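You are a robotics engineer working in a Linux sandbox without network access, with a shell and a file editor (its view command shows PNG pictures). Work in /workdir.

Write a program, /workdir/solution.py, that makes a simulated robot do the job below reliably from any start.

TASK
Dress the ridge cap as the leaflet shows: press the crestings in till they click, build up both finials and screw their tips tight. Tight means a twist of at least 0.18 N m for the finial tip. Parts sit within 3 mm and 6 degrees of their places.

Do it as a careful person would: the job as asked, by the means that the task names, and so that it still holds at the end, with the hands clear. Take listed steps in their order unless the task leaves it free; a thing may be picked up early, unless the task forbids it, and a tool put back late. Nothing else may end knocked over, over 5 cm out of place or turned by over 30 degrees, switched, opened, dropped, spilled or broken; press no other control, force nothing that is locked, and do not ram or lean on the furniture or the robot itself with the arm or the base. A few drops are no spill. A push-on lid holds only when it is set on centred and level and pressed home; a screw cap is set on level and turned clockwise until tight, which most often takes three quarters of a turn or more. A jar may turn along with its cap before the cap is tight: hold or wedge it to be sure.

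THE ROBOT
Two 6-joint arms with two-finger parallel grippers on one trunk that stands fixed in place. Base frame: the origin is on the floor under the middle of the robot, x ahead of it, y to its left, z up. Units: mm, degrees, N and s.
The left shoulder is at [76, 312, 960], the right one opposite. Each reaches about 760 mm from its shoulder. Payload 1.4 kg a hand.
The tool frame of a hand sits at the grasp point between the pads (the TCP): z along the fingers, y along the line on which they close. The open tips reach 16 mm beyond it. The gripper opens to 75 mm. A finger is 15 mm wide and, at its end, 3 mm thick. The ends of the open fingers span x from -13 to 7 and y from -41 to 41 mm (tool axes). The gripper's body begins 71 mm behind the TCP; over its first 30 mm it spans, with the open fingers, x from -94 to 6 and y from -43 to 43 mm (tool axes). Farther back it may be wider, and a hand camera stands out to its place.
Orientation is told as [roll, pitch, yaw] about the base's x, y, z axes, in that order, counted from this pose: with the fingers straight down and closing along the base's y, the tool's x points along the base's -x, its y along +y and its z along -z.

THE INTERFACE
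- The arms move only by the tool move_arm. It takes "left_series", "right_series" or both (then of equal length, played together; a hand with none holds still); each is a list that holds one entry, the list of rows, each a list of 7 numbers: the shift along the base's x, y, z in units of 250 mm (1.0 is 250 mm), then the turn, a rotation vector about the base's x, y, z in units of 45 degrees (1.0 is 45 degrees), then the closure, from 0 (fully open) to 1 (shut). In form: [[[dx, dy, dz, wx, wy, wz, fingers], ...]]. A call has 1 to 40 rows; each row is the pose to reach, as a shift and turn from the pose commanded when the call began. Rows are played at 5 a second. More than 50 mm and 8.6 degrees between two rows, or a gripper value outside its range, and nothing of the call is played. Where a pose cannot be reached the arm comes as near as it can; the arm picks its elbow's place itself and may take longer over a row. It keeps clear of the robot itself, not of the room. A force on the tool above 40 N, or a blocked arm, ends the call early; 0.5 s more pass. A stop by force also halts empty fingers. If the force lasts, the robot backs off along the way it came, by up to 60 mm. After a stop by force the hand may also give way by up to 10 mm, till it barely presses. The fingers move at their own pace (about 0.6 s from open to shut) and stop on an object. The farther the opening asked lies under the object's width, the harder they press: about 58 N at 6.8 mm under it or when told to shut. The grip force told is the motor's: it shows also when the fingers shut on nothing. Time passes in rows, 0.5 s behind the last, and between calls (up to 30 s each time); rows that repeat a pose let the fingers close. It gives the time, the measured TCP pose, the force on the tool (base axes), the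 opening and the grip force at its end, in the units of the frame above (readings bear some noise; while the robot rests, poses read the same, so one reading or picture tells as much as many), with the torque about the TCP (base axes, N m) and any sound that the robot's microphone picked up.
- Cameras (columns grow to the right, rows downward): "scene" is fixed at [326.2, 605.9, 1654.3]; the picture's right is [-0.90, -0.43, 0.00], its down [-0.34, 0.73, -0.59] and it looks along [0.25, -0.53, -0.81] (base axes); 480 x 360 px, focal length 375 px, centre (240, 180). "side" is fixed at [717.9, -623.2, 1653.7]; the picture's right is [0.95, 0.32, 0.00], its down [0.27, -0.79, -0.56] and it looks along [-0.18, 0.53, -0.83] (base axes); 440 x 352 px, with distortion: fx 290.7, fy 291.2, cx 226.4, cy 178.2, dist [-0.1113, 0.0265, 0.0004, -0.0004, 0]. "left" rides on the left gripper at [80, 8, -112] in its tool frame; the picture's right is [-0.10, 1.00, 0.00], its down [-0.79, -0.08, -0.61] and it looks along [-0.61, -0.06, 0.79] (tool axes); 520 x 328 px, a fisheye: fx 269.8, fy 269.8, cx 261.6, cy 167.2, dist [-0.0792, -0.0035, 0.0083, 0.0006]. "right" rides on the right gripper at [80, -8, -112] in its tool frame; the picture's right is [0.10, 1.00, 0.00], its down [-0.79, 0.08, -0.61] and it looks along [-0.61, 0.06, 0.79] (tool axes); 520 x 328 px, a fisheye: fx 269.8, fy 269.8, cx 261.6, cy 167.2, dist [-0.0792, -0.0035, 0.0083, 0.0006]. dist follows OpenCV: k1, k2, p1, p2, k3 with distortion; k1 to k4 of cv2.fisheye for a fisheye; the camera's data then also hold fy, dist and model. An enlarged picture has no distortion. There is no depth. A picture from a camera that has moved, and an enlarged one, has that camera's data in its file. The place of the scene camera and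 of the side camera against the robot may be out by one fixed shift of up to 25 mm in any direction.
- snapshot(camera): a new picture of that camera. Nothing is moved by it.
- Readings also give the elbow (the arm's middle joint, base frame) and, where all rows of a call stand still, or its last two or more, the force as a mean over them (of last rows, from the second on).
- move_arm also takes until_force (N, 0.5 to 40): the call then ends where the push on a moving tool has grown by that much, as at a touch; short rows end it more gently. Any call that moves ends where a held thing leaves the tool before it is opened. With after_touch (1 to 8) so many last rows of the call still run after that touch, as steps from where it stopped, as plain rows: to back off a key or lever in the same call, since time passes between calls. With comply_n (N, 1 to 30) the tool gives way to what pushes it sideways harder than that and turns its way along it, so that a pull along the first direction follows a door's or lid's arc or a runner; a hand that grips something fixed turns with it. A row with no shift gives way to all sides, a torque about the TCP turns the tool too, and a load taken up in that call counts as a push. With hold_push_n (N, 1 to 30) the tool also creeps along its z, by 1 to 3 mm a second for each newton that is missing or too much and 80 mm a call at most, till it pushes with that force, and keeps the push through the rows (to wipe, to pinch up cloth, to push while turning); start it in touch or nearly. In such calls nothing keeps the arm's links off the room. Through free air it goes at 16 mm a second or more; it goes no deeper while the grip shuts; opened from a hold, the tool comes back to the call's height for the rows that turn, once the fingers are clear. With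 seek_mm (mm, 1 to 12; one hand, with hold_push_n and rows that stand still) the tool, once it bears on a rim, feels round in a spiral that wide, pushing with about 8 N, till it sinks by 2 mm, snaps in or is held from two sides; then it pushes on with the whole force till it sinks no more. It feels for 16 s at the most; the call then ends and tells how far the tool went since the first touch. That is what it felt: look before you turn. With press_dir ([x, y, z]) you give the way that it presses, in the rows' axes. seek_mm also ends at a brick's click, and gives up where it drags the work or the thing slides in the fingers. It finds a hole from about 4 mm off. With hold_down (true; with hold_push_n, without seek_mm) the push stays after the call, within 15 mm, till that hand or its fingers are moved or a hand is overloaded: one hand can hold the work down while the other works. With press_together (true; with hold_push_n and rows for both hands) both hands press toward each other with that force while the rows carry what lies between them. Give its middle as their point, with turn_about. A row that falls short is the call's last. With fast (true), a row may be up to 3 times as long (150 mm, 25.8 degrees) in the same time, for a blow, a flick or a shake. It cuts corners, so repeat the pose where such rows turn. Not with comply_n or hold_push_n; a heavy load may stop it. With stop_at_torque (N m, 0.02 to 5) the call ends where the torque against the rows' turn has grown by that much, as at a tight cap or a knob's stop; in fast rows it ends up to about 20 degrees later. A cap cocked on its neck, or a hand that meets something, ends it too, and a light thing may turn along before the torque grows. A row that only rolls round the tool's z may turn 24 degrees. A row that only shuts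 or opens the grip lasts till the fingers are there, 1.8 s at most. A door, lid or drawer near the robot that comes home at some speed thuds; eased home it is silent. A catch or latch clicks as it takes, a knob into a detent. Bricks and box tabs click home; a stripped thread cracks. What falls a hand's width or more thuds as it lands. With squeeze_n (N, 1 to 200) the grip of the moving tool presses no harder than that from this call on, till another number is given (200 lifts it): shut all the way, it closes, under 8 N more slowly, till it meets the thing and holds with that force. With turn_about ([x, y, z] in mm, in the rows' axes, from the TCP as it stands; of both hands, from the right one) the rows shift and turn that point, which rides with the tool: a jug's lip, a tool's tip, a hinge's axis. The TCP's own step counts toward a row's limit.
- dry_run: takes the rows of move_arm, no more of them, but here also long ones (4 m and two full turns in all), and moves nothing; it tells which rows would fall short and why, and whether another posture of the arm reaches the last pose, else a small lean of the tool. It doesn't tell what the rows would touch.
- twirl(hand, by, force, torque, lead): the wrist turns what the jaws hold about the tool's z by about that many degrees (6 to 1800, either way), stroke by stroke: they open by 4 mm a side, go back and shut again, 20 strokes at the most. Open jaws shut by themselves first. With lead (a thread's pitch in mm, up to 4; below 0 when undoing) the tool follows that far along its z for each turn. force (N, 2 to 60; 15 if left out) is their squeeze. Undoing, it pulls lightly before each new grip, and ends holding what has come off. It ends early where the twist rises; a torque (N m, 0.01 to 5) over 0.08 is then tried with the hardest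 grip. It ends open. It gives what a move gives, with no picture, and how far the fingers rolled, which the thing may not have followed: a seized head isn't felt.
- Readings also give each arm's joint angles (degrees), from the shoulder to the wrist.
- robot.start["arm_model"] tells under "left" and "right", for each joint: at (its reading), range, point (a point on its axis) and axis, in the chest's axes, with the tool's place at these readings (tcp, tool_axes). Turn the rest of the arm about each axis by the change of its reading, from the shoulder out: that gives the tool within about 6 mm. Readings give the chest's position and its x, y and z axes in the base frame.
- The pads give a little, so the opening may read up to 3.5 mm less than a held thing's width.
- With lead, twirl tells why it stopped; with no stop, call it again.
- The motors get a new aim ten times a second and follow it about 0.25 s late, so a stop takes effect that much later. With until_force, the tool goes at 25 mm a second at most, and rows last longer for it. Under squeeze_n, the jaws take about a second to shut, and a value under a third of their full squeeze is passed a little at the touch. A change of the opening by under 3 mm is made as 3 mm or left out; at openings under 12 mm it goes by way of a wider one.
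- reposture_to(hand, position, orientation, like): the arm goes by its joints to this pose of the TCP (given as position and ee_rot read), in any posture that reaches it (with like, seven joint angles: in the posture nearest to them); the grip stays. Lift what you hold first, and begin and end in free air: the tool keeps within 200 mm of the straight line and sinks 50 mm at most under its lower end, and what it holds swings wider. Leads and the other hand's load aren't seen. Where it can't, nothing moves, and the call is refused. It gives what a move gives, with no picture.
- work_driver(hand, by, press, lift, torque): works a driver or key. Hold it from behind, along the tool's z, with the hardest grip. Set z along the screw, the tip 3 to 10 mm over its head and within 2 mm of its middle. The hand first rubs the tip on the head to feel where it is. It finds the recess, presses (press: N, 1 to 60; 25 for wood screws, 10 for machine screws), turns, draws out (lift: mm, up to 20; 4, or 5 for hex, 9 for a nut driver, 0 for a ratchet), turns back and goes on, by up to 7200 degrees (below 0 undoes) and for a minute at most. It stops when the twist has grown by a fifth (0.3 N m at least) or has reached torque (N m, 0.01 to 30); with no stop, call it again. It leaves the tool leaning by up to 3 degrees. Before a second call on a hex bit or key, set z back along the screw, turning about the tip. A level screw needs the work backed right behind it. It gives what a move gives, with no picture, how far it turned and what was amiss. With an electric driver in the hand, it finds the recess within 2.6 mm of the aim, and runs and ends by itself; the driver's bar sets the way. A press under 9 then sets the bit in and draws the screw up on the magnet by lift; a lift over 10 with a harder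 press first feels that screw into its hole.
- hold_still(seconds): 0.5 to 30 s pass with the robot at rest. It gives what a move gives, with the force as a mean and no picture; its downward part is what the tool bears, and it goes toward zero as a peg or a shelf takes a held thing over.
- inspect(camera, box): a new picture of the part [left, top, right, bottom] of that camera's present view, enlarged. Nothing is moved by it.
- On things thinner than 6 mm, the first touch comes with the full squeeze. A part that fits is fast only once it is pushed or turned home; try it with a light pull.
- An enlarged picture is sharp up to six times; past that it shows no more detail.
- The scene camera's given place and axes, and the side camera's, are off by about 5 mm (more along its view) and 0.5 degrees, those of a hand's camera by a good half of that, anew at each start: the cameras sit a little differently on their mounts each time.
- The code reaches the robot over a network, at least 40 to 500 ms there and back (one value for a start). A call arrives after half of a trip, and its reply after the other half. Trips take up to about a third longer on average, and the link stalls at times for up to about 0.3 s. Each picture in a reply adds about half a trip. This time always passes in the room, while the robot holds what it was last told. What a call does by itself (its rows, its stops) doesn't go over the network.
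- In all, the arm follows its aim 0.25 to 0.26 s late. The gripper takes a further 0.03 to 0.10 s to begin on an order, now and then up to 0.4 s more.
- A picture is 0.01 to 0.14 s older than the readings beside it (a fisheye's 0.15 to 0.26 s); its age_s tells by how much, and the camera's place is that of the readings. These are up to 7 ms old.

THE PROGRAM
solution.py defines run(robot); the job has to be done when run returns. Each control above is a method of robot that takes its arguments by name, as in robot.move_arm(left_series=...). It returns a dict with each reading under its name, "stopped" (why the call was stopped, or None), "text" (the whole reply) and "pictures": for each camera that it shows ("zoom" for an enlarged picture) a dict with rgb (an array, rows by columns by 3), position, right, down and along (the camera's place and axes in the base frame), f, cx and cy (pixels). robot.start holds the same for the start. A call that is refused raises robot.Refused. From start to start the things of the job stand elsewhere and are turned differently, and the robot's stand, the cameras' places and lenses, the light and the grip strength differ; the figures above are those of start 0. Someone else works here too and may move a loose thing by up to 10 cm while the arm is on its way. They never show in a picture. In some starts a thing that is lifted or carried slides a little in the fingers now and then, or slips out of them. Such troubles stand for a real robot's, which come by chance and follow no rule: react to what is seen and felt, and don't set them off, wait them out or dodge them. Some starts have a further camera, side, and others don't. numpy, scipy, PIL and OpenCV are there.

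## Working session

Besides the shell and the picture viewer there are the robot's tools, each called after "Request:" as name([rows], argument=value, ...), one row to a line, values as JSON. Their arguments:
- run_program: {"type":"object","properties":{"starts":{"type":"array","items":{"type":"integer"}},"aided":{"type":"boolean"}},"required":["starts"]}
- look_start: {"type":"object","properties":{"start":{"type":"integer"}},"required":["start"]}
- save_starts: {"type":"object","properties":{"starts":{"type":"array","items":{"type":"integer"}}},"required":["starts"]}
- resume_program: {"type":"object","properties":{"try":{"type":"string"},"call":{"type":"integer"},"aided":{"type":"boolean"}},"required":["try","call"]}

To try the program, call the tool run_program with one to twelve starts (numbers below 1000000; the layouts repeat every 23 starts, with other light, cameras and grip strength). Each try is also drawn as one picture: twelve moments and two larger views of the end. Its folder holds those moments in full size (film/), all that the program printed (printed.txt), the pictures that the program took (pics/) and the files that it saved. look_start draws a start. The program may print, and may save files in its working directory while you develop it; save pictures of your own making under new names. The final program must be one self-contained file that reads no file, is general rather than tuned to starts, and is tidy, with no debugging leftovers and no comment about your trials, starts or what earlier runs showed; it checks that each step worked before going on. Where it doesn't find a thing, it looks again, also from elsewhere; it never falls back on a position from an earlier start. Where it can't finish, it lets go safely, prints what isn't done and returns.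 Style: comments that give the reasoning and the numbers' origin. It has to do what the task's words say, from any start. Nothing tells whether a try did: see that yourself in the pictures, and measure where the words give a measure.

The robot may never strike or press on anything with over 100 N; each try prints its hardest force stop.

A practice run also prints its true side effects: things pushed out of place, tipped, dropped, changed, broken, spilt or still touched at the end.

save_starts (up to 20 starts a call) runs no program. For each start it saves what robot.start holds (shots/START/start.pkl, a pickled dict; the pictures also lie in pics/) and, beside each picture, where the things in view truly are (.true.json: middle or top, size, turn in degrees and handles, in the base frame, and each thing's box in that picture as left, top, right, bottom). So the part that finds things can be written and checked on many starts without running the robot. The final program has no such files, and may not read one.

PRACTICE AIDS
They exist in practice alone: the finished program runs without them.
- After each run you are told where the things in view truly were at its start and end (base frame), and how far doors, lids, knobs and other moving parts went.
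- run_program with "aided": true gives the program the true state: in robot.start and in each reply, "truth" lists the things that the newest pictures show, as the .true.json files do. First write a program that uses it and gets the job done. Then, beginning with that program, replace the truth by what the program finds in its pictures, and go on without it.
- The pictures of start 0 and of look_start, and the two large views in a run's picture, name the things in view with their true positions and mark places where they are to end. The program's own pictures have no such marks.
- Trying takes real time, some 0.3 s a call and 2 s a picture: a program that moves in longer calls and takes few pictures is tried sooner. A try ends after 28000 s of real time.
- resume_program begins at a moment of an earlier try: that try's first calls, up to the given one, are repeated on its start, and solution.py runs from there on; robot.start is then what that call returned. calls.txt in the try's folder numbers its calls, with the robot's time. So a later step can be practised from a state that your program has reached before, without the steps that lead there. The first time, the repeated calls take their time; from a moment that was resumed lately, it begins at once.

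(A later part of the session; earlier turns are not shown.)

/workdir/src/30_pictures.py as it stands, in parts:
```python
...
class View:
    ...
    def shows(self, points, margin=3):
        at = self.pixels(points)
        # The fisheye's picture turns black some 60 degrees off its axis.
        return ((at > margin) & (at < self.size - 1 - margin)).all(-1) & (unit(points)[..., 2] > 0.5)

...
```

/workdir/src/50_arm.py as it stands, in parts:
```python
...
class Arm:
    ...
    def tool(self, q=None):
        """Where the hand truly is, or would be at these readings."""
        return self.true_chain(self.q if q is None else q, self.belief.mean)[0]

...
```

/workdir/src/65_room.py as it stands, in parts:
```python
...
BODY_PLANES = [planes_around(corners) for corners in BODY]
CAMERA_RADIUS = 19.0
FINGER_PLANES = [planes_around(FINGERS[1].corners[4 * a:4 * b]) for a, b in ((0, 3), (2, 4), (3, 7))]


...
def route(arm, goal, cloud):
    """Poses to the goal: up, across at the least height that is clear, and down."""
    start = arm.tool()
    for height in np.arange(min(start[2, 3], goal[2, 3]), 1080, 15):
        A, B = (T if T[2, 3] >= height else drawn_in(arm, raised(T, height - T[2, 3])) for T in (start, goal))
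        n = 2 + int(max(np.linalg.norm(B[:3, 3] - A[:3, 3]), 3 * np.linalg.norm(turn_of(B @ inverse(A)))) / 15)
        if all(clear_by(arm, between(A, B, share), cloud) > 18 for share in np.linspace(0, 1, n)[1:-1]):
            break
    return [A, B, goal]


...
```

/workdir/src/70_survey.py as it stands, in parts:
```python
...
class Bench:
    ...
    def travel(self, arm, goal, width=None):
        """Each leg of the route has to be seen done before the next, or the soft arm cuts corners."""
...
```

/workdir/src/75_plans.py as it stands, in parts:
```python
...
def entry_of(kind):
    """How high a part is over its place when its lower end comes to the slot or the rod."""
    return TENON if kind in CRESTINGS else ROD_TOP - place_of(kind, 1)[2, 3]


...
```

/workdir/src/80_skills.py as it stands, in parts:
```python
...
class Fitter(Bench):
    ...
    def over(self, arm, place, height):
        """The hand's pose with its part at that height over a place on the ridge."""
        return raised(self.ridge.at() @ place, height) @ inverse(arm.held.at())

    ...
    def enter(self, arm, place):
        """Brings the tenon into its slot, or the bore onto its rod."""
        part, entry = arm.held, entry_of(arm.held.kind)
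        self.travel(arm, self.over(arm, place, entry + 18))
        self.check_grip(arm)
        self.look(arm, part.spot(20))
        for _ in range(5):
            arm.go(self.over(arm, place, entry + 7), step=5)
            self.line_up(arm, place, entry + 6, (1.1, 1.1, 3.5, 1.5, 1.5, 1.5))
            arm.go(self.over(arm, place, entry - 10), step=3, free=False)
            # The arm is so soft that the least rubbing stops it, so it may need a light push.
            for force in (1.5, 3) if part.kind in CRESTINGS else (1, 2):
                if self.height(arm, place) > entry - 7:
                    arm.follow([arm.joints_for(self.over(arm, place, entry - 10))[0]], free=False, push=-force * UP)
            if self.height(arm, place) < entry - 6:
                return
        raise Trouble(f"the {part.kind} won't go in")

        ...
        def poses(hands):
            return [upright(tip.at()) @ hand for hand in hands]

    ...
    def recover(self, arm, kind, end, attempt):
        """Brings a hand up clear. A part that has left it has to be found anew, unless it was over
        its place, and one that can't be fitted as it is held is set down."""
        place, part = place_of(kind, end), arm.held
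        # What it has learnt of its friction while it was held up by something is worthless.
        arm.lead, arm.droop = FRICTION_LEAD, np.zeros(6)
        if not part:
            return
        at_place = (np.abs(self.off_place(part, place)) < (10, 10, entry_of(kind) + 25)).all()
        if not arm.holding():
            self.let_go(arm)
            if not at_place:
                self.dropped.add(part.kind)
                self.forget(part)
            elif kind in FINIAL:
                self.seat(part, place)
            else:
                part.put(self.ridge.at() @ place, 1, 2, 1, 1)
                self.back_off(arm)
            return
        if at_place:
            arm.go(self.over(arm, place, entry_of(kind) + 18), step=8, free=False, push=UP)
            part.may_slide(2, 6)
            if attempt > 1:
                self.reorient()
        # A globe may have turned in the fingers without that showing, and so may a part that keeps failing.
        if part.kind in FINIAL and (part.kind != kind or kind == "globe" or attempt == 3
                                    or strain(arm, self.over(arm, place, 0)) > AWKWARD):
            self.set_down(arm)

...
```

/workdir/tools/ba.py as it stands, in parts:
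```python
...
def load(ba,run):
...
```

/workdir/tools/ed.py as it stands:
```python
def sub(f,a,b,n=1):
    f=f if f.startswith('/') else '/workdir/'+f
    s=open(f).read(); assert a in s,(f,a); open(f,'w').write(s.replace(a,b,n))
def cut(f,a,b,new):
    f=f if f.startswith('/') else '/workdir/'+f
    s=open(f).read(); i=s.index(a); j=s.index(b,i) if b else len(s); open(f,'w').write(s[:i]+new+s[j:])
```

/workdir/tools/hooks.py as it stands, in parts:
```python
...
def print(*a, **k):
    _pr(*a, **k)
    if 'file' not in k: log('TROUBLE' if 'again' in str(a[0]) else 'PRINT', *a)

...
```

```bash
cd /workdir; cat src/50_arm.py; python3 - <<'EOF'
import pickle, numpy as np
np.set_printoptions(precision=1, suppress=True, linewidth=220)
M=pickle.load(open('runs/056_start99/moves.pkl','rb'))
for m in M:
    if 78<=m['n']<=97:
        print(m['n'], m['by'], m['done'], 'q0',m['q0'],'a0',m['a0'],'q',m['q'],'last aim',m['aims'][-1], len(m['aims']),'F',m['F'],'tool',m['tool'][:3,3])
EOF
```

```text
# ---------------------------------------------------------------- an arm

JOINTS = [0, 1, 3, 4, 5, 6]      # the third of the seven readings belongs to no joint
OPEN = 75.0

# Measured on the arms: how many degrees the aim must lead a joint before friction lets it move,
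# and how many N m each further degree puts on it.
FRICTION_LEAD = np.array([0.42, 1.6, 0.95, 1.1, 0.8, 0.8])
STIFFNESS = np.array([1.35, 1.35, 1.35, 0.18, 0.18, 0.18])
# How far a joint's reading may be off, in degrees: the hand is said to lie 2 to 6 degrees off.
OFFSET = np.array([1, 1, 1, 2.5, 2.5, 2.5])
# What is left of a joint's error, in degrees, once its offset, sag and play are accounted for.
WANDER = np.array([0.12, 0.12, 0.15, 0.2, 0.2, 0.2])
# How far a joint may come to rest off its goal, and how far it turns to take up its play.
JITTER = np.array([0.1, 0.25, 0.3, 0.35, 0.16, 0.14])
BACKLASH = 0.3
SWAY = np.full(3, 0.5)           # the same for the trunk, in mm


class Arm:
    """Moves one arm by its joints, against their friction, and knows where the hand truly is.

    Joint angles are always those that the motors read. Poses are true ones in the room.
    """

    def __init__(self, robot, name, belief):
        self.robot, self.name, self.belief = robot, name, belief
        self.side = 1 if name == "left" else -1
        start = robot.start
        model = start["arm_model"][name]
        chest = pose(start["chest position"], np.transpose(start["chest axes"]))
        self.zero = np.array(model["at"])[JOINTS]
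        self.limits = np.array(model["range"])[JOINTS].T
        self.points = apply(chest, model["point"])[JOINTS]
        self.axes = unit(np.array(model["axis"])[JOINTS] @ chest[:3, :3].T)
        tool_axes = Rotation.from_matrix(np.transpose(model["tool_axes"])).as_matrix()
        self.zero_pose = chest @ pose(model["tcp"], tool_axes)

        self.offset = belief.add(OFFSET)
        # Degrees per N m of weight, and degrees by which a link trails its motor.
        self.sag = belief.add([0.01, 0.1, 0.1, 0.3, 0.3, 0.01], [0, 0, 0, 0.4, 0.3, 0])
        self.play = belief.add([0.04, 0.03, 0.03, 0.06, 0.08, 0.08], [-0.1, 0, 0, -0.08, -0.15, -0.13])
        self.wander = belief.add(WANDER)
        self.base = belief.add([2, 2, 6])                               # mm
        self.sway = belief.add(SWAY)
        self.mount = belief.add([3, 3, 3, 0.3, 0.3, 0.3])               # the camera on the hand

        self.q, self.way, self.sounds = self.zero, np.zeros(6), ""
        self.note(start)
        self.told_mount = inverse(self.told_pose(start)) @ View(start["pictures"][name]).told_pose
        self.aim, self.aim_known, self.other = self.q, False, None
        self.lead, self.droop = FRICTION_LEAD, np.zeros(6)
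        self.closure, self.unseen = 0.0, np.zeros(6)
        self.held, self.gripped, self.taken_at = None, OPEN, None

    # ------------------------------------------------------------ kinematics

    def chain(self, q):
        """The tool's pose, and each joint's point and axis, of a faultless arm."""
        R, t = np.eye(3), np.zeros(3)
        points, axes = np.empty((6, 3)), np.empty((6, 3))
        for j in range(6):
            points[j], axes[j] = R @ self.points[j] + t, R @ self.axes[j]
            R = R @ turn(self.axes[j] * (q[j] - self.zero[j]))
            t = points[j] - R @ self.points[j]
        return pose(t, R) @ self.zero_pose, points, axes

    def rates(self, q):
        """The tool's pose, and its shift (mm) and turn (degrees) per degree of each joint."""
        T, points, axes = self.chain(q)
        return T, np.vstack([np.radians(np.cross(axes, T[:3, 3] - points)).T, axes.T])

    def solve(self, goal, q):
        """The faultless arm's angles for a pose, from q on, and by how many mm they miss it."""
        weight = np.array([1, 1, 1, 3, 3, 3])      # a degree counts as 3 mm
        for _ in range(40):
            T, J = self.rates(q)
            miss = weight * np.r_[goal[:3, 3] - T[:3, 3], turn_of(goal @ inverse(T))]
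            if np.linalg.norm(miss) < 0.02:
                break
            J = J * weight[:, None]
            step = np.linalg.solve(J.T @ J + 0.003 * np.eye(6), J.T @ miss)
            q, before = np.clip(q + step * min(1, 20 / np.abs(step).max()), *self.limits), q
            if np.abs(q - before).max() < 0.001:
                break
        return q, np.linalg.norm(miss)

    def weight_torques(self, q):
        """Roughly what the arm's own weight puts on each joint, in N m."""
        T, points, axes = self.chain(q)
        places, newtons = np.vstack([points[2:], apply(T, (-40, 0, -90))]), [12, 9, 4, 4, 7]
        return np.array([sum(w * np.cross(p - points[j], -UP) @ axes[j] for w, p in
                             list(zip(newtons, places))[max(j - 1, 0):]) for j in range(6)]) / 1000

    def errors(self, torques, mean):
        return (mean[self.offset] + mean[self.sag] * torques + mean[self.play] * self.way
                + mean[self.wander])

    def true_chain(self, q, mean, torques=None):
        torques = self.weight_torques(q) if torques is None else torques
        T, points, axes = self.chain(q + self.errors(torques, mean))
        shift = mean[self.base] + mean[self.sway]
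        return pose(shift) @ T, points + shift, axes

    def tool(self, q=None):
        """Where the hand truly is, or would be at these readings."""
        return self.true_chain(self.q if q is None else q, self.belief.mean)[0]

    def joints_for(self, goal, near=None):
        """The readings at which the hand truly has that pose, and how far they miss it."""
        mean = self.belief.mean
        true, miss = self.solve(pose(-mean[self.base] - mean[self.sway]) @ goal,
                                self.q if near is None else near)
        return true - self.errors(self.weight_torques(true - mean[self.offset]), mean), miss

    def beyond_reach(self, T):
        """A quick test that spares solving for most of the poses that are too far away."""
        wrist = self.points[5] + self.axes[5] * (self.axes[5] @ (self.points[4] - self.points[5]))
        links = np.linalg.norm(np.diff([*self.points[1:4], wrist], axis=0), axis=1).sum()
        return np.linalg.norm(apply(T @ inverse(self.zero_pose), wrist) - self.points[1]) > links + 20

    def room_in_joints(self, q):
        """Degrees to the nearest joint limit."""
        return min((q - self.limits[0]).min(), (self.limits[1] - q).min())

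    # ------------------------------------------------------------ readings

    def told_pose(self, reply):
        R = Rotation.from_euler("xyz", reply[self.name + "_ee_rot"], degrees=True).as_matrix()
        return pose(reply[self.name + "_position"], R @ hand_axes(0, 0))

    def note(self, reply):
        self.reply = reply
        self.width = reply[self.name + "_grip_width"]
        self.twist = reply[self.name + "_ft_torque"][2]
        self.sounds += reply.get("heard", "")
        self.note_pose(self.told_pose(reply), np.array(reply[self.name + "_joint angles"])[JOINTS])

    def holding(self):
        """Whether the shut fingers still have their part between them, and not just its rod."""
        return self.width > self.gripped / 3

    def note_pose(self, told, near):
        # The pose is told in finer steps than the angles are, so they are taken from it.
        self.q = self.solve(told, near)[0]

    # ------------------------------------------------------------ moving

    def send(self, aims, closures, **options):
        """Plays joint aims, with rows put in where a step is longer than a row may be."""
        if not self.aim_known:
            self.sync()
        aims = np.clip(aims, self.limits[0] + 0.5, self.limits[1] - 0.5)
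        poses, grips = [self.chain(self.aim)[0]], [self.closure]
        stride = 3 if options.get("fast") else 1
        for aim, closure in zip(aims, closures):
            A, B = poses[-1], self.chain(aim)[0]
            n = 1 + int(max(np.linalg.norm(B[:3, 3] - A[:3, 3]) / 48,
                            np.linalg.norm(turn_of(B @ inverse(A))) / 8.3) / stride)
            poses += [between(A, B, k / n) for k in range(1, n + 1)]
            grips += [closure] * n
        before = self.q
        for first in range(0, len(poses) - 1, 40):
            A = poses[first]
            rows = [[*(B[:3, 3] - A[:3, 3]) / 250, *turn_of(B @ inverse(A)) / 45, grip]
                    for B, grip in list(zip(poses, grips))[first + 1:first + 41]]
            reply = self.robot.move_arm(**{self.name + "_series": [np.array(rows).tolist()]}, **options)
            self.note(reply)
            done = not reply["stopped"] and not any("out of reach" in key for key in reply)
            if not done:
                break
        self.aim, self.closure = aims[-1], closures[-1]
        self.unseen += np.abs(self.q - before)
        if not done:
            # The robot then aims both arms at poses that it measured at some untold moment.
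            self.aim, self.aim_known, self.other.aim_known = self.q, False, False
        return done

    def sync(self):
        """Makes the robot's aim known: rows only ever tell it how to change."""
        self.aim = self.q
        try:
            self.note(self.robot.reposture_to(
                hand=self.name, position=list(self.reply[self.name + "_position"]),
                orientation=list(self.reply[self.name + "_ee_rot"]),
                like=list(self.reply[self.name + "_joint angles"])))
            self.aim_known = True
        except self.robot.Refused:
            pass      # as at the very edge of its reach; the next move tries again

    def follow(self, path, width=None, free=True, push=None, **options):
        """Takes the joints through a list of angles, each aim led on by what friction holds back.

        A joint that is to stand still gets no lead, so its friction holds it. With push the aims
        are set off by what the joints need to put that force on the tool. In free air the leads
        are learnt from where the joints come to rest.
        """
        before = at = self.q
        aims, way = [], np.zeros(6)
        for q in path:
            moves = np.abs(q - at) > 0.04
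            way, at = np.where(moves, np.sign(q - at), way), np.where(moves, q, at)
            aims.append(q + self.droop + way * self.lead)
            if push is not None:
                aims[-1] = aims[-1] + self.yield_under(push, q)
        closure = self.closure if width is None else 1 - np.clip(width / OPEN, 0, 1)
        done = self.send(aims + aims[-1:], [closure] * (len(aims) + 1), **options)
        for step in np.diff([before, *(path if len(path) > 1 else [self.q])], axis=0):
            self.way = np.clip(self.way + 2 * step / BACKLASH, -1, 1)
        if done and free:
            short = np.clip(way * (path[-1] - self.q), -1, 1)
            # A joint that didn't move at all may need much more than it fell short by.
            short += 0.2 * FRICTION_LEAD * (way != 0) * (np.abs(self.q - before) < 0.06)
            self.droop = np.clip(self.droop + 0.2 * way * short, -FRICTION_LEAD, FRICTION_LEAD)
            self.lead = np.clip(self.lead + 0.3 * short, 0.6 * FRICTION_LEAD, 1.6 * FRICTION_LEAD)
        return done

    def rest(self):
        """Takes the lead off the aims, so that the joints stop creeping, and waits a little:
        a picture shows the room as it was a quarter of a second before."""
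        if not self.aim_known or np.abs(self.aim - self.q - self.droop).max() > 0.3:
            self.send([self.q + self.droop] * 2, [self.closure] * 2)

    def off_by(self, goal, point, tolerance):
        """How a point of the hand misses its place at the goal, in shares of the tolerances
        (three shifts, three turns), and how each joint changes that."""
        T = self.tool()
        J = self.rates(self.q)[1]
        J[:3] += np.radians(np.cross(J[3:].T, T[:3, :3] @ point)).T
        miss = np.r_[apply(goal, point) - apply(T, point), turn_of(goal @ inverse(T))]
        return miss / tolerance, J / np.reshape(tolerance, (6, 1))

    def settle(self, goal, point, tolerance, tries=10):
        """Nudges the joints till the readings put a point of the hand at its place.

        Every joint that is moved comes to rest a little off, so only those are moved that gain
        more than that. Returns the largest miss, as a share of its tolerance.
        """
        least = np.inf
        for _ in range(tries):
            miss, J = self.off_by(goal, point, tolerance)
            # A miss that grows that much means that the hand bears on something.
            if not 1 < np.abs(miss).max() < least + 8:
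                break
            least = min(least, np.abs(miss).max())
            choices = []
            for joints in (list(c) for n in range(1, 7) for c in combinations(range(6), n)):
                step, A = np.zeros(6), J[:, joints]
                step[joints] = np.linalg.solve(A.T @ A + 0.05 * np.eye(len(joints)), A.T @ miss)
                risk = 0.2 * np.square(A * JITTER[joints]).sum() + 0.05 * step @ step
                choices.append((np.square(miss - J @ step).sum() + risk, step))
            self.follow([self.q + min(choices, key=lambda choice: choice[0])[1]])
        return np.abs(self.off_by(goal, point, tolerance)[0]).max()

    def yield_under(self, force, q):
        """By how many degrees the joints' aims must lie ahead for the tool to put out that force."""
        return np.degrees(self.rates(q)[1][:3].T @ force) / 1000 / STIFFNESS

    def line(self, goals, step=25.0):
        """Joint angles along straight lines through the poses, at about step mm a row."""
        path, A = [self.q], self.tool()
        for B in goals:
            length = max(np.linalg.norm(B[:3, 3] - A[:3, 3]), 5 * np.linalg.norm(turn_of(B @ inverse(A))))
            n = 1 + int(length / step)
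            for k in range(1, n + 1):
                path.append(self.joints_for(between(A, B, k / n), path[-1])[0])
            A = B
        return path[1:]

    def go(self, *goals, step=25.0, **options):
        return self.follow(self.line(goals, step), **options)

    def grip(self, width, **options):
        """Sets the fingers and waits for them, with the arm's aim as it is."""
        self.send([self.aim] * 2, [1 - np.clip(width / OPEN, 0, 1)] * 2, **options)
78 follow True q0 [ -5.   68.3  59.8 -13.5  83.7  -2.9] a0 [ -4.9  69.9  59.6 -14.5  84.4  -2.9] q [-5.  64.9 59.5 -7.7 83.6 -2.9] last aim [-4.9 61.9 58.  -7.3 83.7 -2.9] 7 F [-1.0, -0.2, -2.3] tool [737.7 343.9 819.8]
79 rest True q0 [-5.  64.9 59.5 -7.7 83.6 -2.9] a0 [-4.9 61.9 58.  -7.3 83.7 -2.9] q [-5.  65.2 59.3 -7.7 83.7 -2.9] last aim [-4.9 65.2 59.4 -7.7 83.5 -3. ] 2 F [0.8, 0.9, -1.2] tool [737.7 343.6 817.2]
82 follow True q0 [-5.  65.2 59.3 -7.6 83.6 -2.9] a0 [-4.9 65.2 59.4 -7.7 83.5 -3. ] q [-5.  55.  38.  24.2 83.7 -2.9] last aim [-4.9 56.8 36.  25.7 83.5 -2.9] 9 F [-4.8, -0.4, -2.8] tool [726.7 343.1 993.5]
83 follow True q0 [-5.  55.  38.  24.2 83.7 -2.9] a0 [-4.9 56.8 36.  25.7 83.5 -2.9] q [13.4 36.6 73.9  6.8 87.2 -2.5] last aim [15.1 34.2 74.7  4.1 85.2 -1.5] 10 F [4.1, 1.8, 0.2] tool [654.6 152.9 977.1]
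84 follow False q0 [13.4 36.6 73.9  6.8 87.2 -2.5] a0 [15.1 34.2 74.7  4.1 85.2 -1.5] q [13.3 36.7 74.2  6.5 87.5 -2.9] last aim [15.7 33.7 72.4  3.5 83.8 -1.3] 3 F [0.6, 0.9, -0.5] tool [654.6 155.1 975. ]
86 follow False q0 [13.3 36.7 74.2  6.5 87.5 -2.9] a0 [13.3 36.7 74.2  6.5 87.5 -2.9] q [13.4 36.6 74.2  6.5 87.7 -3. ] last aim [15.7 33.7 72.4  3.5 83.6 -1.3] 3 F [0.3, -0.7, -1.7] tool [654.7 155.4 975.2]
88 follow False q0 [13.4 36.6 74.2  6.5 87.7 -3. ] a0 [13.4 36.6 74.2  6.5 87.7 -3. ] q [13.4 36.6 74.3  6.5 87.8 -3.1] last aim [15.7 33.7 72.4  3.5 83.6 -1.3] 3 F [0.6, 0.6, -1.1] tool [654.5 155.5 975.3]
90 follow False q0 [13.4 36.6 74.3  6.5 87.8 -3.1] a0 [13.4 36.6 74.3  6.5 87.8 -3.1] q [13.5 36.6 74.3  6.5 87.9 -3.1] last aim [15.7 33.7 72.4  3.5 83.6 -1.3] 3 F [0.3, -0.4, -0.9] tool [654.4 154.9 975.5]
92 follow False q0 [13.5 36.6 74.3  6.5 87.9 -3.1] a0 [13.5 36.6 74.3  6.5 87.9 -3.1] q [13.5 36.5 74.3  6.5 88.  -3.1] last aim [15.7 33.7 72.4  3.5 83.6 -1.3] 3 F [-0.3, -0.1, -0.3] tool [654.4 155.2 975.8]
94 follow True q0 [13.5 36.5 74.3  6.5 88.  -3.1] a0 [13.5 36.5 74.3  6.5 88.  -3.1] q [13.5 36.3 68.8 13.6 88.1 -3.1] last aim [13.5 34.4 67.4 14.1 88.  -3.1] 3 F [0.3, 0.0, -2.2] tool [652.2 156.6 997.3]
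95 follow True q0 [13.5 36.3 68.8 13.6 88.1 -3.1] a0 [13.5 34.4 67.4 14.1 88.  -3.1] q [14.8 35.8 72.6  8.2 84.3 -1.8] last aim [15.1 33.3 73.2  6.  83.5 -1.3] 3 F [3.6, -0.1, -0.8] tool [648.2 130.1 990.9]
96 follow True q0 [14.8 35.8 72.6  8.2 84.3 -1.8] a0 [15.1 33.3 73.2  6.  83.5 -1.3] q [14.6 35.6 72.3  8.  84.6 -2. ] last aim [14.3 32.9 71.1  5.5 85.1 -2.8] 2 F [0.2, -0.2, -2.1] tool [650.7 133.9 995.4]
97 follow True q0 [14.6 35.6 72.3  8.  84.6 -2. ] a0 [14.3 32.9 71.1  5.5 85.1 -2.8] q [14.5 35.4 74.1  5.1 84.4 -2.4] last aim [14.2 32.8 75.1  2.7 83.8 -3.1] 2 F [3.8, -1.4, 0.2] tool [651.7 130.6 993.6]
```

```bash
cd /workdir; python3 - <<'EOF'
import pickle, numpy as np, glob
np.set_printoptions(precision=1, suppress=True, linewidth=220)
for d in sorted(glob.glob('runs/046_*')+glob.glob('runs/050_*')+glob.glob('runs/056_*')):
    M=pickle.load(open(d+'/moves.pkl','rb'))
    bad=[(m['n'],m['arm'][0],m['held'],m['tool'][:3,3].round().tolist(), np.round(m['F']).tolist()) for m in M if not m['done'] and m['free']]
    if bad: print(d[5:], len(bad), bad[:4])
# how far below its goal does a long carrying move end?
import sys; sys.path.insert(0,'tools')
EOF
```

```text
046_start51 1 [(505, 'l', 'washer', [465.0, 239.0, 947.0], [-1.0, 0.0, -2.0])]
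046_start55 1 [(600, 'r', 'hood', [701.0, -416.0, 959.0], [1.0, 0.0, -1.0])]
050_start70 1 [(723, 'r', 'globe', [547.0, -329.0, 956.0], [1.0, 0.0, -2.0])]
050_start74 2 [(411, 'l', 'hood', [666.0, 250.0, 945.0], [0.0, 0.0, -2.0]), (450, 'l', 'hood', [667.0, 253.0, 940.0], [-0.0, -1.0, -1.0])]
056_start99 6 [(84, 'l', 'hood', [655.0, 155.0, 975.0], [1.0, 1.0, -0.0]), (86, 'l', 'hood', [655.0, 155.0, 975.0], [0.0, -1.0, -2.0]), (88, 'l', 'hood', [654.0, 155.0, 975.0], [1.0, 1.0, -1.0]), (90, 'l', 'hood', [654.0, 155.0, 976.0], [0.0, -0.0, -1.0])]
```

```bash
cd /workdir; PYTHONPATH=tools python3 - <<'EOF'
from ed import *
sub('src/65_room.py', '''    """Poses to the goal: up, across at the least height that is clear, and down."""
    start = arm.tool()''', '''    """Poses to the goal: up, across at the least height that is clear, and down."""
    start, margin = arm.tool(), LEEWAY - 3 if arm.held else 18''')
sub('src/65_room.py', "cloud) > 18 for share", "cloud) > margin for share")
sub('src/65_room.py', "CAMERA_RADIUS = 19.0\n", "CAMERA_RADIUS = 19.0\nLEEWAY = 28.0        # mm under a carried part: on a long move with a load the hand sags by up to 18\n")
sub('src/80_skills.py', "self.travel(arm, self.over(arm, place, entry + 18))", "self.travel(arm, self.over(arm, place, entry + LEEWAY))")
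sub('src/80_skills.py', "(10, 10, entry_of(kind) + 25)", "(10, 10, entry_of(kind) + LEEWAY + 7)")
sub('src/80_skills.py', "self.over(arm, place, entry_of(kind) + 18), step=8", "self.over(arm, place, entry_of(kind) + LEEWAY), step=8")
EOF
cat src/10_geometry.py src/30_pictures.py src/40_belief.py
```

```text
# ---------------------------------------------------------------- geometry

UP = np.array([0.0, 0.0, 1.0])


def unit(v):
    v = np.asarray(v, float)
    return v / (np.linalg.norm(v, axis=-1, keepdims=True) + 1e-12)


def turn(degrees):
    """The rotation matrix of a rotation vector given in degrees."""
    return cv2.Rodrigues(np.radians(np.asarray(degrees, float)))[0]


def turn_of(R):
    """The rotation vector, in degrees, of a rotation matrix."""
    return Rotation.from_matrix(R[:3, :3]).as_rotvec(degrees=True)


def pose(place=(0, 0, 0), R=np.eye(3)):
    T = np.eye(4)
    T[:3, :3], T[:3, 3] = R, place
    return T


def inverse(T):
    return pose(-T[:3, :3].T @ T[:3, 3], T[:3, :3].T)


def apply(T, points):
    return np.asarray(points, float) @ T[:3, :3].T + T[:3, 3]


def standing(x, y, z, yaw=0.0):
    return pose((x, y, z), turn((0, 0, yaw)))


def raised(T, height):
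    return pose((0, 0, height)) @ T


def nudge(six):
    """A small motion (three shifts in mm, three turns in degrees) as a pose."""
    return pose(six[:3], turn(six[3:]))


def twist_rates(T):
    """Turns a small motion of the frame T into one about the origin, in the outer axes."""
    R = T[:3, :3]
    return np.block([[R, np.radians(np.cross(T[:3, 3], R.T)).T], [np.zeros((3, 3)), R]])


def between(A, B, share):
    """The pose that lies that share of the straight way from A to B."""
    return pose(A[:3, 3] + share * (B[:3, 3] - A[:3, 3]),
                turn(share * turn_of(B @ inverse(A))) @ A[:3, :3])


def wrap(angle, period=360.0):
    return (angle + period / 2) % period - period / 2


def heading(v):
    return np.degrees(np.arctan2(v[1], v[0]))


def angle_between(a, b):
    return np.degrees(np.arccos(np.clip(unit(a) @ unit(b), -1, 1)))


def upright(T):
    """A part's pose without the slight tilt that is only noise. More means that it is propped up."""
    return standing(*T[:3, 3], heading(T[:3, 0])) if angle_between(T[:3, 2], UP) < 3 else T


def hand_axes(lean, bearing):
    """Tool axes with the fingers leaning out from straight down toward a bearing."""
    return turn((0, 0, bearing)) @ turn((0, -lean, 0)) @ np.diag([-1.0, 1.0, -1.0])


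# A piece is a closed mesh: (corners, triangles).

def loft(rings):
    """Joins rings of equally many corners, counter-clockwise and from the bottom up."""
    rings = np.array(rings, float)
    m, n = rings.shape[:2]
    this = np.arange(m * n).reshape(m, n)
    next_ = np.roll(this, -1, 1)
    triangles = [np.stack([this[:-1], next_[:-1], next_[1:]], -1).reshape(-1, 3),
                 np.stack([this[:-1], next_[1:], this[1:]], -1).reshape(-1, 3),
                 np.c_[np.full(n, m * n), next_[0], this[0]],
                 np.c_[np.full(n, m * n + 1), this[-1], next_[-1]]]
    corners = np.vstack([rings.reshape(-1, 3), rings[0].mean(0), rings[-1].mean(0)])
    return corners, np.vstack(triangles)


def lathe(profile, sides=32):
    """A turned piece from its (radius, height) profile."""
    a = np.arange(sides) * 2 * np.pi / sides
    return loft([np.c_[r * np.cos(a), r * np.sin(a), np.full(sides, z)] for r, z in profile])


def plate(outline, thickness):
    """A flat piece in the x-z plane from its counter-clockwise outline."""
    return loft([[(x, y, z) for x, z in outline] for y in (thickness / 2, -thickness / 2)])


def block(*levels):
    """A piece from rectangles (x from, x to, y from, y to, z), from the bottom up."""
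    return loft([[(x0, y0, z), (x1, y0, z), (x1, y1, z), (x0, y1, z)]
                 for x0, x1, y0, y1, z in levels])


def band(left, right, thickness):
    """A flat strip in the x-z plane between its left and its right border."""
    half = thickness / 2
    return loft([[(a, -half, b), (c, -half, d), (c, half, d), (a, half, b)]
                 for (a, b), (c, d) in zip(left, right)])


def hoop(x, z, inner, outer, thickness, sides=24):
    """A flat ring in the x-z plane."""
    half = thickness / 2
    corners, triangles = lathe([(inner, -half), (outer, -half), (outer, half), (inner, half),
                                (inner, -half)], sides)
    corners = corners[:4 * sides]
    return (np.c_[corners[:, 0] + x, -corners[:, 2], corners[:, 1] + z],
            triangles[:-2 * sides] % (4 * sides))


def moved(piece, T):
    return apply(T, piece[0]), piece[1]


class Shape:
    """Pieces joined into one mesh that knows its edges.

    tone, for all pieces or for each, is 1 for one that is mostly brighter than what lies behind
    it, -1 for a dark one and 0 for a grey one.
    """

    def __init__(self, pieces, tone=1):
        first = np.cumsum([0] + [len(corners) for corners, _ in pieces])
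        self.corners = np.vstack([corners for corners, _ in pieces])
        self.triangles = np.vstack([tri + k for (_, tri), k in zip(pieces, first)])
        t = self.corners[self.triangles]
        self.normals = unit(np.cross(t[:, 1] - t[:, 0], t[:, 2] - t[:, 0]))
        sides = np.stack([self.triangles, np.roll(self.triangles, -1, 1)], -1).reshape(-1, 2)
        sides = np.sort(sides, 1)
        order = np.lexsort(sides.T)
        self.edges = sides[order[::2]]
        self.faces_at = (order // 3).reshape(-1, 2)
        self.tone = np.repeat(np.broadcast_to(tone, len(pieces)), np.diff(first))[self.edges[:, 0]]
        # Flatter folds than this give no step in the shading that could be measured.
        self.creased = self.normals[self.faces_at].prod(1).sum(1) < np.cos(np.radians(28))
        self.middle = (self.corners.min(0) + self.corners.max(0)) / 2
        self.radius = np.linalg.norm(self.corners - self.middle, axis=1).max()

    def cloud(self, spacing=4.0):
        """Points all over the surface, about that far apart."""
        points = []
        for a, b, c in self.corners[self.triangles]:
            n = 1 + int(max(np.linalg.norm([a - b, b - c, c - a], axis=1)) / spacing)
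            i, j = np.tril_indices(n + 1)
            points.append(a + np.outer(i, b - a) / n + np.outer(j, c - b) / n)
        points = np.vstack(points)
        return points[np.unique(points // spacing, axis=0, return_index=True)[1]]

    def facing(self, T):
        """Which triangles face a camera in whose frame the shape stands at T."""
        to_eye = inverse(T)[:3, 3] - self.corners[self.triangles[:, 0]]
        return (to_eye * self.normals).sum(1) > 0

# ---------------------------------------------------------------- pictures

class View:
    """One picture with its lens, and the edges in it."""

    def __init__(self, picture):
        self.rgb = picture["rgb"]
        self.size = np.array(self.rgb.shape[1::-1])
        U, _, V = np.linalg.svd(np.column_stack([picture[k] for k in ("right", "down", "along")]))
        self.told_pose = pose(picture["position"], U @ V)
        self.focal = np.array([picture["f"], picture.get("fy", picture["f"])])
        self.centre = np.array([picture["cx"], picture["cy"]]) - 0.5
        self.fisheye = None
        if picture.get("model") == "fisheye":
            self.fisheye = np.r_[picture["dist"][::-1], 1.0]
        # The root evens out the contrast of edges in light and in shade.
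        self.image = cv2.GaussianBlur(np.sqrt(self.rgb.astype(np.float32) * 255), (0, 0), 0.8)
        self._edge_maps = {}

    def pixels(self, points):
        """Where points of the camera's frame show in the picture."""
        across, depth = points[..., :2], points[..., 2:]
        if self.fisheye is None:
            return across / np.maximum(depth, 1e-3) * self.focal + self.centre
        r = np.linalg.norm(across, axis=-1, keepdims=True) + 1e-9
        angle = np.arctan2(r, depth)
        bent = angle * np.polyval(self.fisheye, np.minimum(angle, 1.4) ** 2)
        return across * bent / r * self.focal + self.centre

    def rays(self, pixels):
        """The directions, in the camera's frame, in which pixels of the fisheye look."""
        m = (np.asarray(pixels, float) - self.centre) / self.focal
        angle = bent = np.linalg.norm(m, axis=-1, keepdims=True)
        for _ in range(8):
            angle = bent / np.polyval(self.fisheye, np.minimum(angle, 1.4) ** 2)
        return np.concatenate([unit(m) * np.sin(angle), np.cos(angle)], -1)

    def shows(self, points, margin=3):
        at = self.pixels(points)
        # The fisheye's picture turns black some 60 degrees off its axis.
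        return ((at > margin) & (at < self.size - 1 - margin)).all(-1) & (unit(points)[..., 2] > 0.5)

    def edge_offsets(self, at, normals, sign, reach):
        """How far along its normal each point has its likeliest edge, and that edge's strength.

        sign is 1 where the picture should get darker along the normal, -1 brighter, 0 either.
        """
        steps = np.arange(-reach - 2, reach + 2.1)
        along = normals[:, ::-1] * (-1, 1)
        profile = 0
        for aside in (-2, 0, 2):
            P = ((at + aside * along)[:, None] + steps[:, None] * normals[:, None]).astype(np.float32)
            profile += cv2.remap(self.image, P[..., 0], P[..., 1], cv2.INTER_LINEAR,
                                 borderMode=cv2.BORDER_REPLICATE) / 3
        slope = (profile[:, 2:] - profile[:, :-2]) / 2
        strength = np.sqrt((slope ** 2).mean(2))
        before, here, after = strength[:, :-2], strength[:, 1:-1], strength[:, 2:]
        steps = steps[2:-2]
        peak = np.where((here >= before) & (here > after), here, 0)
        merit = peak / (peak + 2.5) * np.exp(-0.5 * (steps / (0.7 * reach)) ** 2)
        merit *= np.where(slope[:, 1:-1, 2] * sign[:, None] > 0, 0.5, 1)
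        best = np.arange(len(at)), merit.argmax(1)
        curve = np.minimum(before[best] - 2 * here[best] + after[best], -1e-6)
        offset = steps[best[1]] + np.clip(0.5 * (before[best] - after[best]) / curve, -0.5, 0.5)
        return offset, peak[best]

    def edge_maps(self, shrink):
        """How much of an edge there is near each pixel of the picture shrunk by that factor.

        Maps 0 to 15 are for the ways in which it may get brighter, 16 to 23 for edges of either
        sign. The mean over all ways is taken off, so that clutter earns nothing.
        """
        if shrink not in self._edge_maps:
            small = cv2.resize(self.image, None, fx=1 / shrink, fy=1 / shrink,
                               interpolation=cv2.INTER_AREA).min(2)
            gx, gy = cv2.Sobel(small, cv2.CV_32F, 1, 0) / 8, cv2.Sobel(small, cv2.CV_32F, 0, 1) / 8
            size = np.hypot(gx, gy) + 1e-3
            maps = []
            for a in np.arange(16, dtype=np.float32) * np.float32(np.pi / 8):
                m = size / (size + 4) * np.maximum((gx * np.cos(a) + gy * np.sin(a)) / size, 0) ** 6
                maps.append(cv2.GaussianBlur(cv2.dilate(m, np.ones((3, 3))), (0, 0), 1))
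            maps = np.array(maps)
            opposite = np.roll(maps, 8, 0)
            maps = np.concatenate([np.maximum(maps, 0.5 * opposite),
                                   0.7 * np.maximum(maps, opposite)[:8]]) - maps.mean(0)
            maps[:, [0, -1]] = maps[:, :, [0, -1]] = 0
            self._edge_maps[shrink] = maps
        return self._edge_maps[shrink]


def hidden(points, solids):
    """Which points of the camera's frame lie behind any of the solids (shape, pose)."""
    result = np.zeros(len(points), bool)
    distance = np.linalg.norm(points, axis=1)
    rays = points / distance[:, None]
    for shape, T in solids:
        middle = apply(T, shape.middle)
        near = np.nonzero(~result & (np.linalg.norm(np.cross(rays, middle), axis=1) < shape.radius))[0]
        if len(near):
            t = apply(T, shape.corners)[shape.triangles[shape.facing(T)]]
            walls = np.cross(t, np.roll(t, -1, 1))
            a, b, c = (rays[near] @ walls[:, k].T for k in range(3))
            i, j = np.nonzero((a <= 0) & (b <= 0) & (c <= 0))
            depth = (walls[j, 0] * t[j, 2]).sum(1) / (a[i, j] + b[i, j] + c[i, j] - 1e-12)
            result[near[i[(depth > 0) & (depth < distance[near[i]] - 0.6)]]] = True
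    return result


Contour = namedtuple("Contour", "own points at normals rim sign")


def contour(view, shape, T, others=(), most=300):
    """Points on the outline and the creases of a shape, as far as the view should show them.

    They come in the shape's own frame, in the camera's and in pixels, with outward normals.
    """
    front = shape.facing(T)[shape.faces_at]
    rim = front[:, 0] != front[:, 1]
    edges = np.nonzero(rim | (shape.creased & front[:, 0]))[0]
    A, B = (apply(T, shape.corners[shape.edges[edges, k]]) for k in (0, 1))
    length = np.linalg.norm(unit(A) - unit(B), axis=1) * view.focal[0]
    ends = np.cumsum(length)
    stations = np.arange(2, ends[-1], 4.0)
    i = np.searchsorted(ends, stations)
    points = B[i] + (A - B)[i] * ((ends[i] - stations) / length[i])[:, None]
    keep = np.nonzero(view.shows(points))[0]
    keep = keep[::1 + len(keep) // (2 * most)]
    keep = keep[~hidden(points[keep], [*others, (shape, T)])]
    i, points = i[keep], points[keep]
    at = view.pixels(points)
    normals = unit(view.pixels(points + 0.01 * unit(B - A)[i]) - at)[:, ::-1] * (1, -1)
    outward = shape.normals[shape.faces_at[edges[i]]].sum(1) @ T[:3, :3].T
    flip = (normals * (view.pixels(points + 0.01 * outward) - at)).sum(1) < 0
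    normals[flip] *= -1
    return Contour(apply(inverse(T), points), points, at, normals, rim[edges[i]],
                   (rim * shape.tone)[edges[i]])

# ---------------------------------------------------------------- what is believed

class Belief:
    """One Gaussian over all that is known only roughly: the arms' errors and the things' poses.

    Every picture ties the arm that took it to the things in it, so each sharpens the other.
    """

    def __init__(self):
        self.mean, self.cov = np.zeros(0), np.zeros((0, 0))

    def add(self, sigma, mean=0.0):
        slot = np.arange(len(sigma)) + len(self.mean)
        self.mean, self.cov = np.pad(self.mean, (0, len(slot))), np.pad(self.cov, (0, len(slot)))
        self.reset(slot, sigma, mean)
        return slot

    def reset(self, slot, sigma, mean=0.0):
        self.mean[slot] = mean
        self.cov[slot], self.cov[:, slot] = 0, 0
        self.loosen(slot, sigma)

    def loosen(self, slot, sigma):
        self.cov[slot, slot] += np.square(sigma)

    def fade(self, slot, sigma, kept):
        """Lets errors that wander within sigma keep only that share of their value."""
        self.mean[slot] *= kept
        self.cov[slot] *= np.reshape(kept, (-1, 1))
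        self.cov[:, slot] *= kept
        self.loosen(slot, sigma * np.sqrt(1 - np.square(kept)))


class Thing:
    """A part or the ridge. Its pose is kept in the room's frame, or in that of the hand that holds
    it, or in that of the ridge once it is fitted to it."""

    def __init__(self, belief):
        self.belief, self.slot = belief, belief.add(np.ones(6))
        self.kind, self.guess, self.holder, self.fitted_to = None, np.eye(4), None, None
        self.credit = 0.0        # the share of its outline that was last proved; 1 once it is fitted
        self.stands = False      # whether it is known to stand upright

    @property
    def shape(self):
        return (LIFTED if self.holder else SHAPES)[self.kind]

    @property
    def loose(self):
        return not self.holder and not self.fitted_to and self.kind != "ridge"

    def put(self, T, shift, rise, tilt, yaw, holder=None, fitted_to=None):
        """Starts afresh from that pose, with these doubts (mm and degrees)."""
        self.guess, self.holder, self.fitted_to = T, holder, fitted_to
        self.belief.reset(self.slot, self.doubts(shift, rise, tilt, yaw))

    def doubts(self, shift, rise, tilt, yaw):
        turned = self.kind in FINIAL[1:]
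        return np.array([shift, shift, rise, tilt, tilt, 0.01 if turned else yaw])

    def may_slide(self, shift, swing):
        """Allows for a slide between the pads and a swing about them; the jaws prevent the rest."""
        rates = twist_rates(inverse(self.guess) @ pose(PAD))
        rates *= (shift, 0.1 * shift, shift, 0.3 * swing, swing, 0.3 * swing)
        self.belief.cov[np.ix_(self.slot, self.slot)] += rates @ rates.T

    def at(self, mean=None):
        """The pose in the room or, while it is held, in the hand."""
        T = self.guess @ nudge((self.belief.mean if mean is None else mean)[self.slot])
        return self.fitted_to.at(mean) @ T if self.fitted_to else T

    def in_room(self):
        return self.holder.tool() @ self.at() if self.holder else self.at()

    def spot(self, margin=12):
        """Its middle in the room, and how far round that a picture of it should reach."""
        return apply(self.in_room(), self.shape.middle), self.shape.radius + margin
```

```bash
cd /workdir; cat > src/00_head.py <<'EOF'
"""Dresses the ridge cap as its leaflet shows.

The order is the leaflet's: lilies, clovers and rings into the slots from the middle outward, then
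on each rod hood, washer, pedestal, globe, collar and tip.

The motors' readings miss the true hand by more than the slots and bores allow. So the hand cameras
do the measuring: the outlines of the ridge, the parts and the fingers are fitted to the edges in
their pictures, and each fit corrects one joint estimate of the arms' errors and the things' poses.
Every grip, entry and seat is checked by a picture, the fingers' opening, a click or the twist.
"""

from collections import namedtuple
from contextlib import suppress
from itertools import combinations, product, takewhile

import cv2
import numpy as np
from scipy.spatial import ConvexHull
from scipy.spatial.transform import Rotation
EOF
./build.sh tools/x1.py; cat tools/x1.py; cat build.sh; awk 'length>120' src/*.py | wc -l
```

```text
#!/bin/sh
# usage: build.sh [dev files...]
cd /workdir
if [ $# -gt 0 ]; then (echo "import os; os.environ['OMP_NUM_THREADS']=os.environ['OPENBLAS_NUM_THREADS']='1'"; cat src/*.py tools/hooks.py "$@") > solution.py; else cat src/*.py > solution.py; fi
python3 -m py_compile solution.py
1
```

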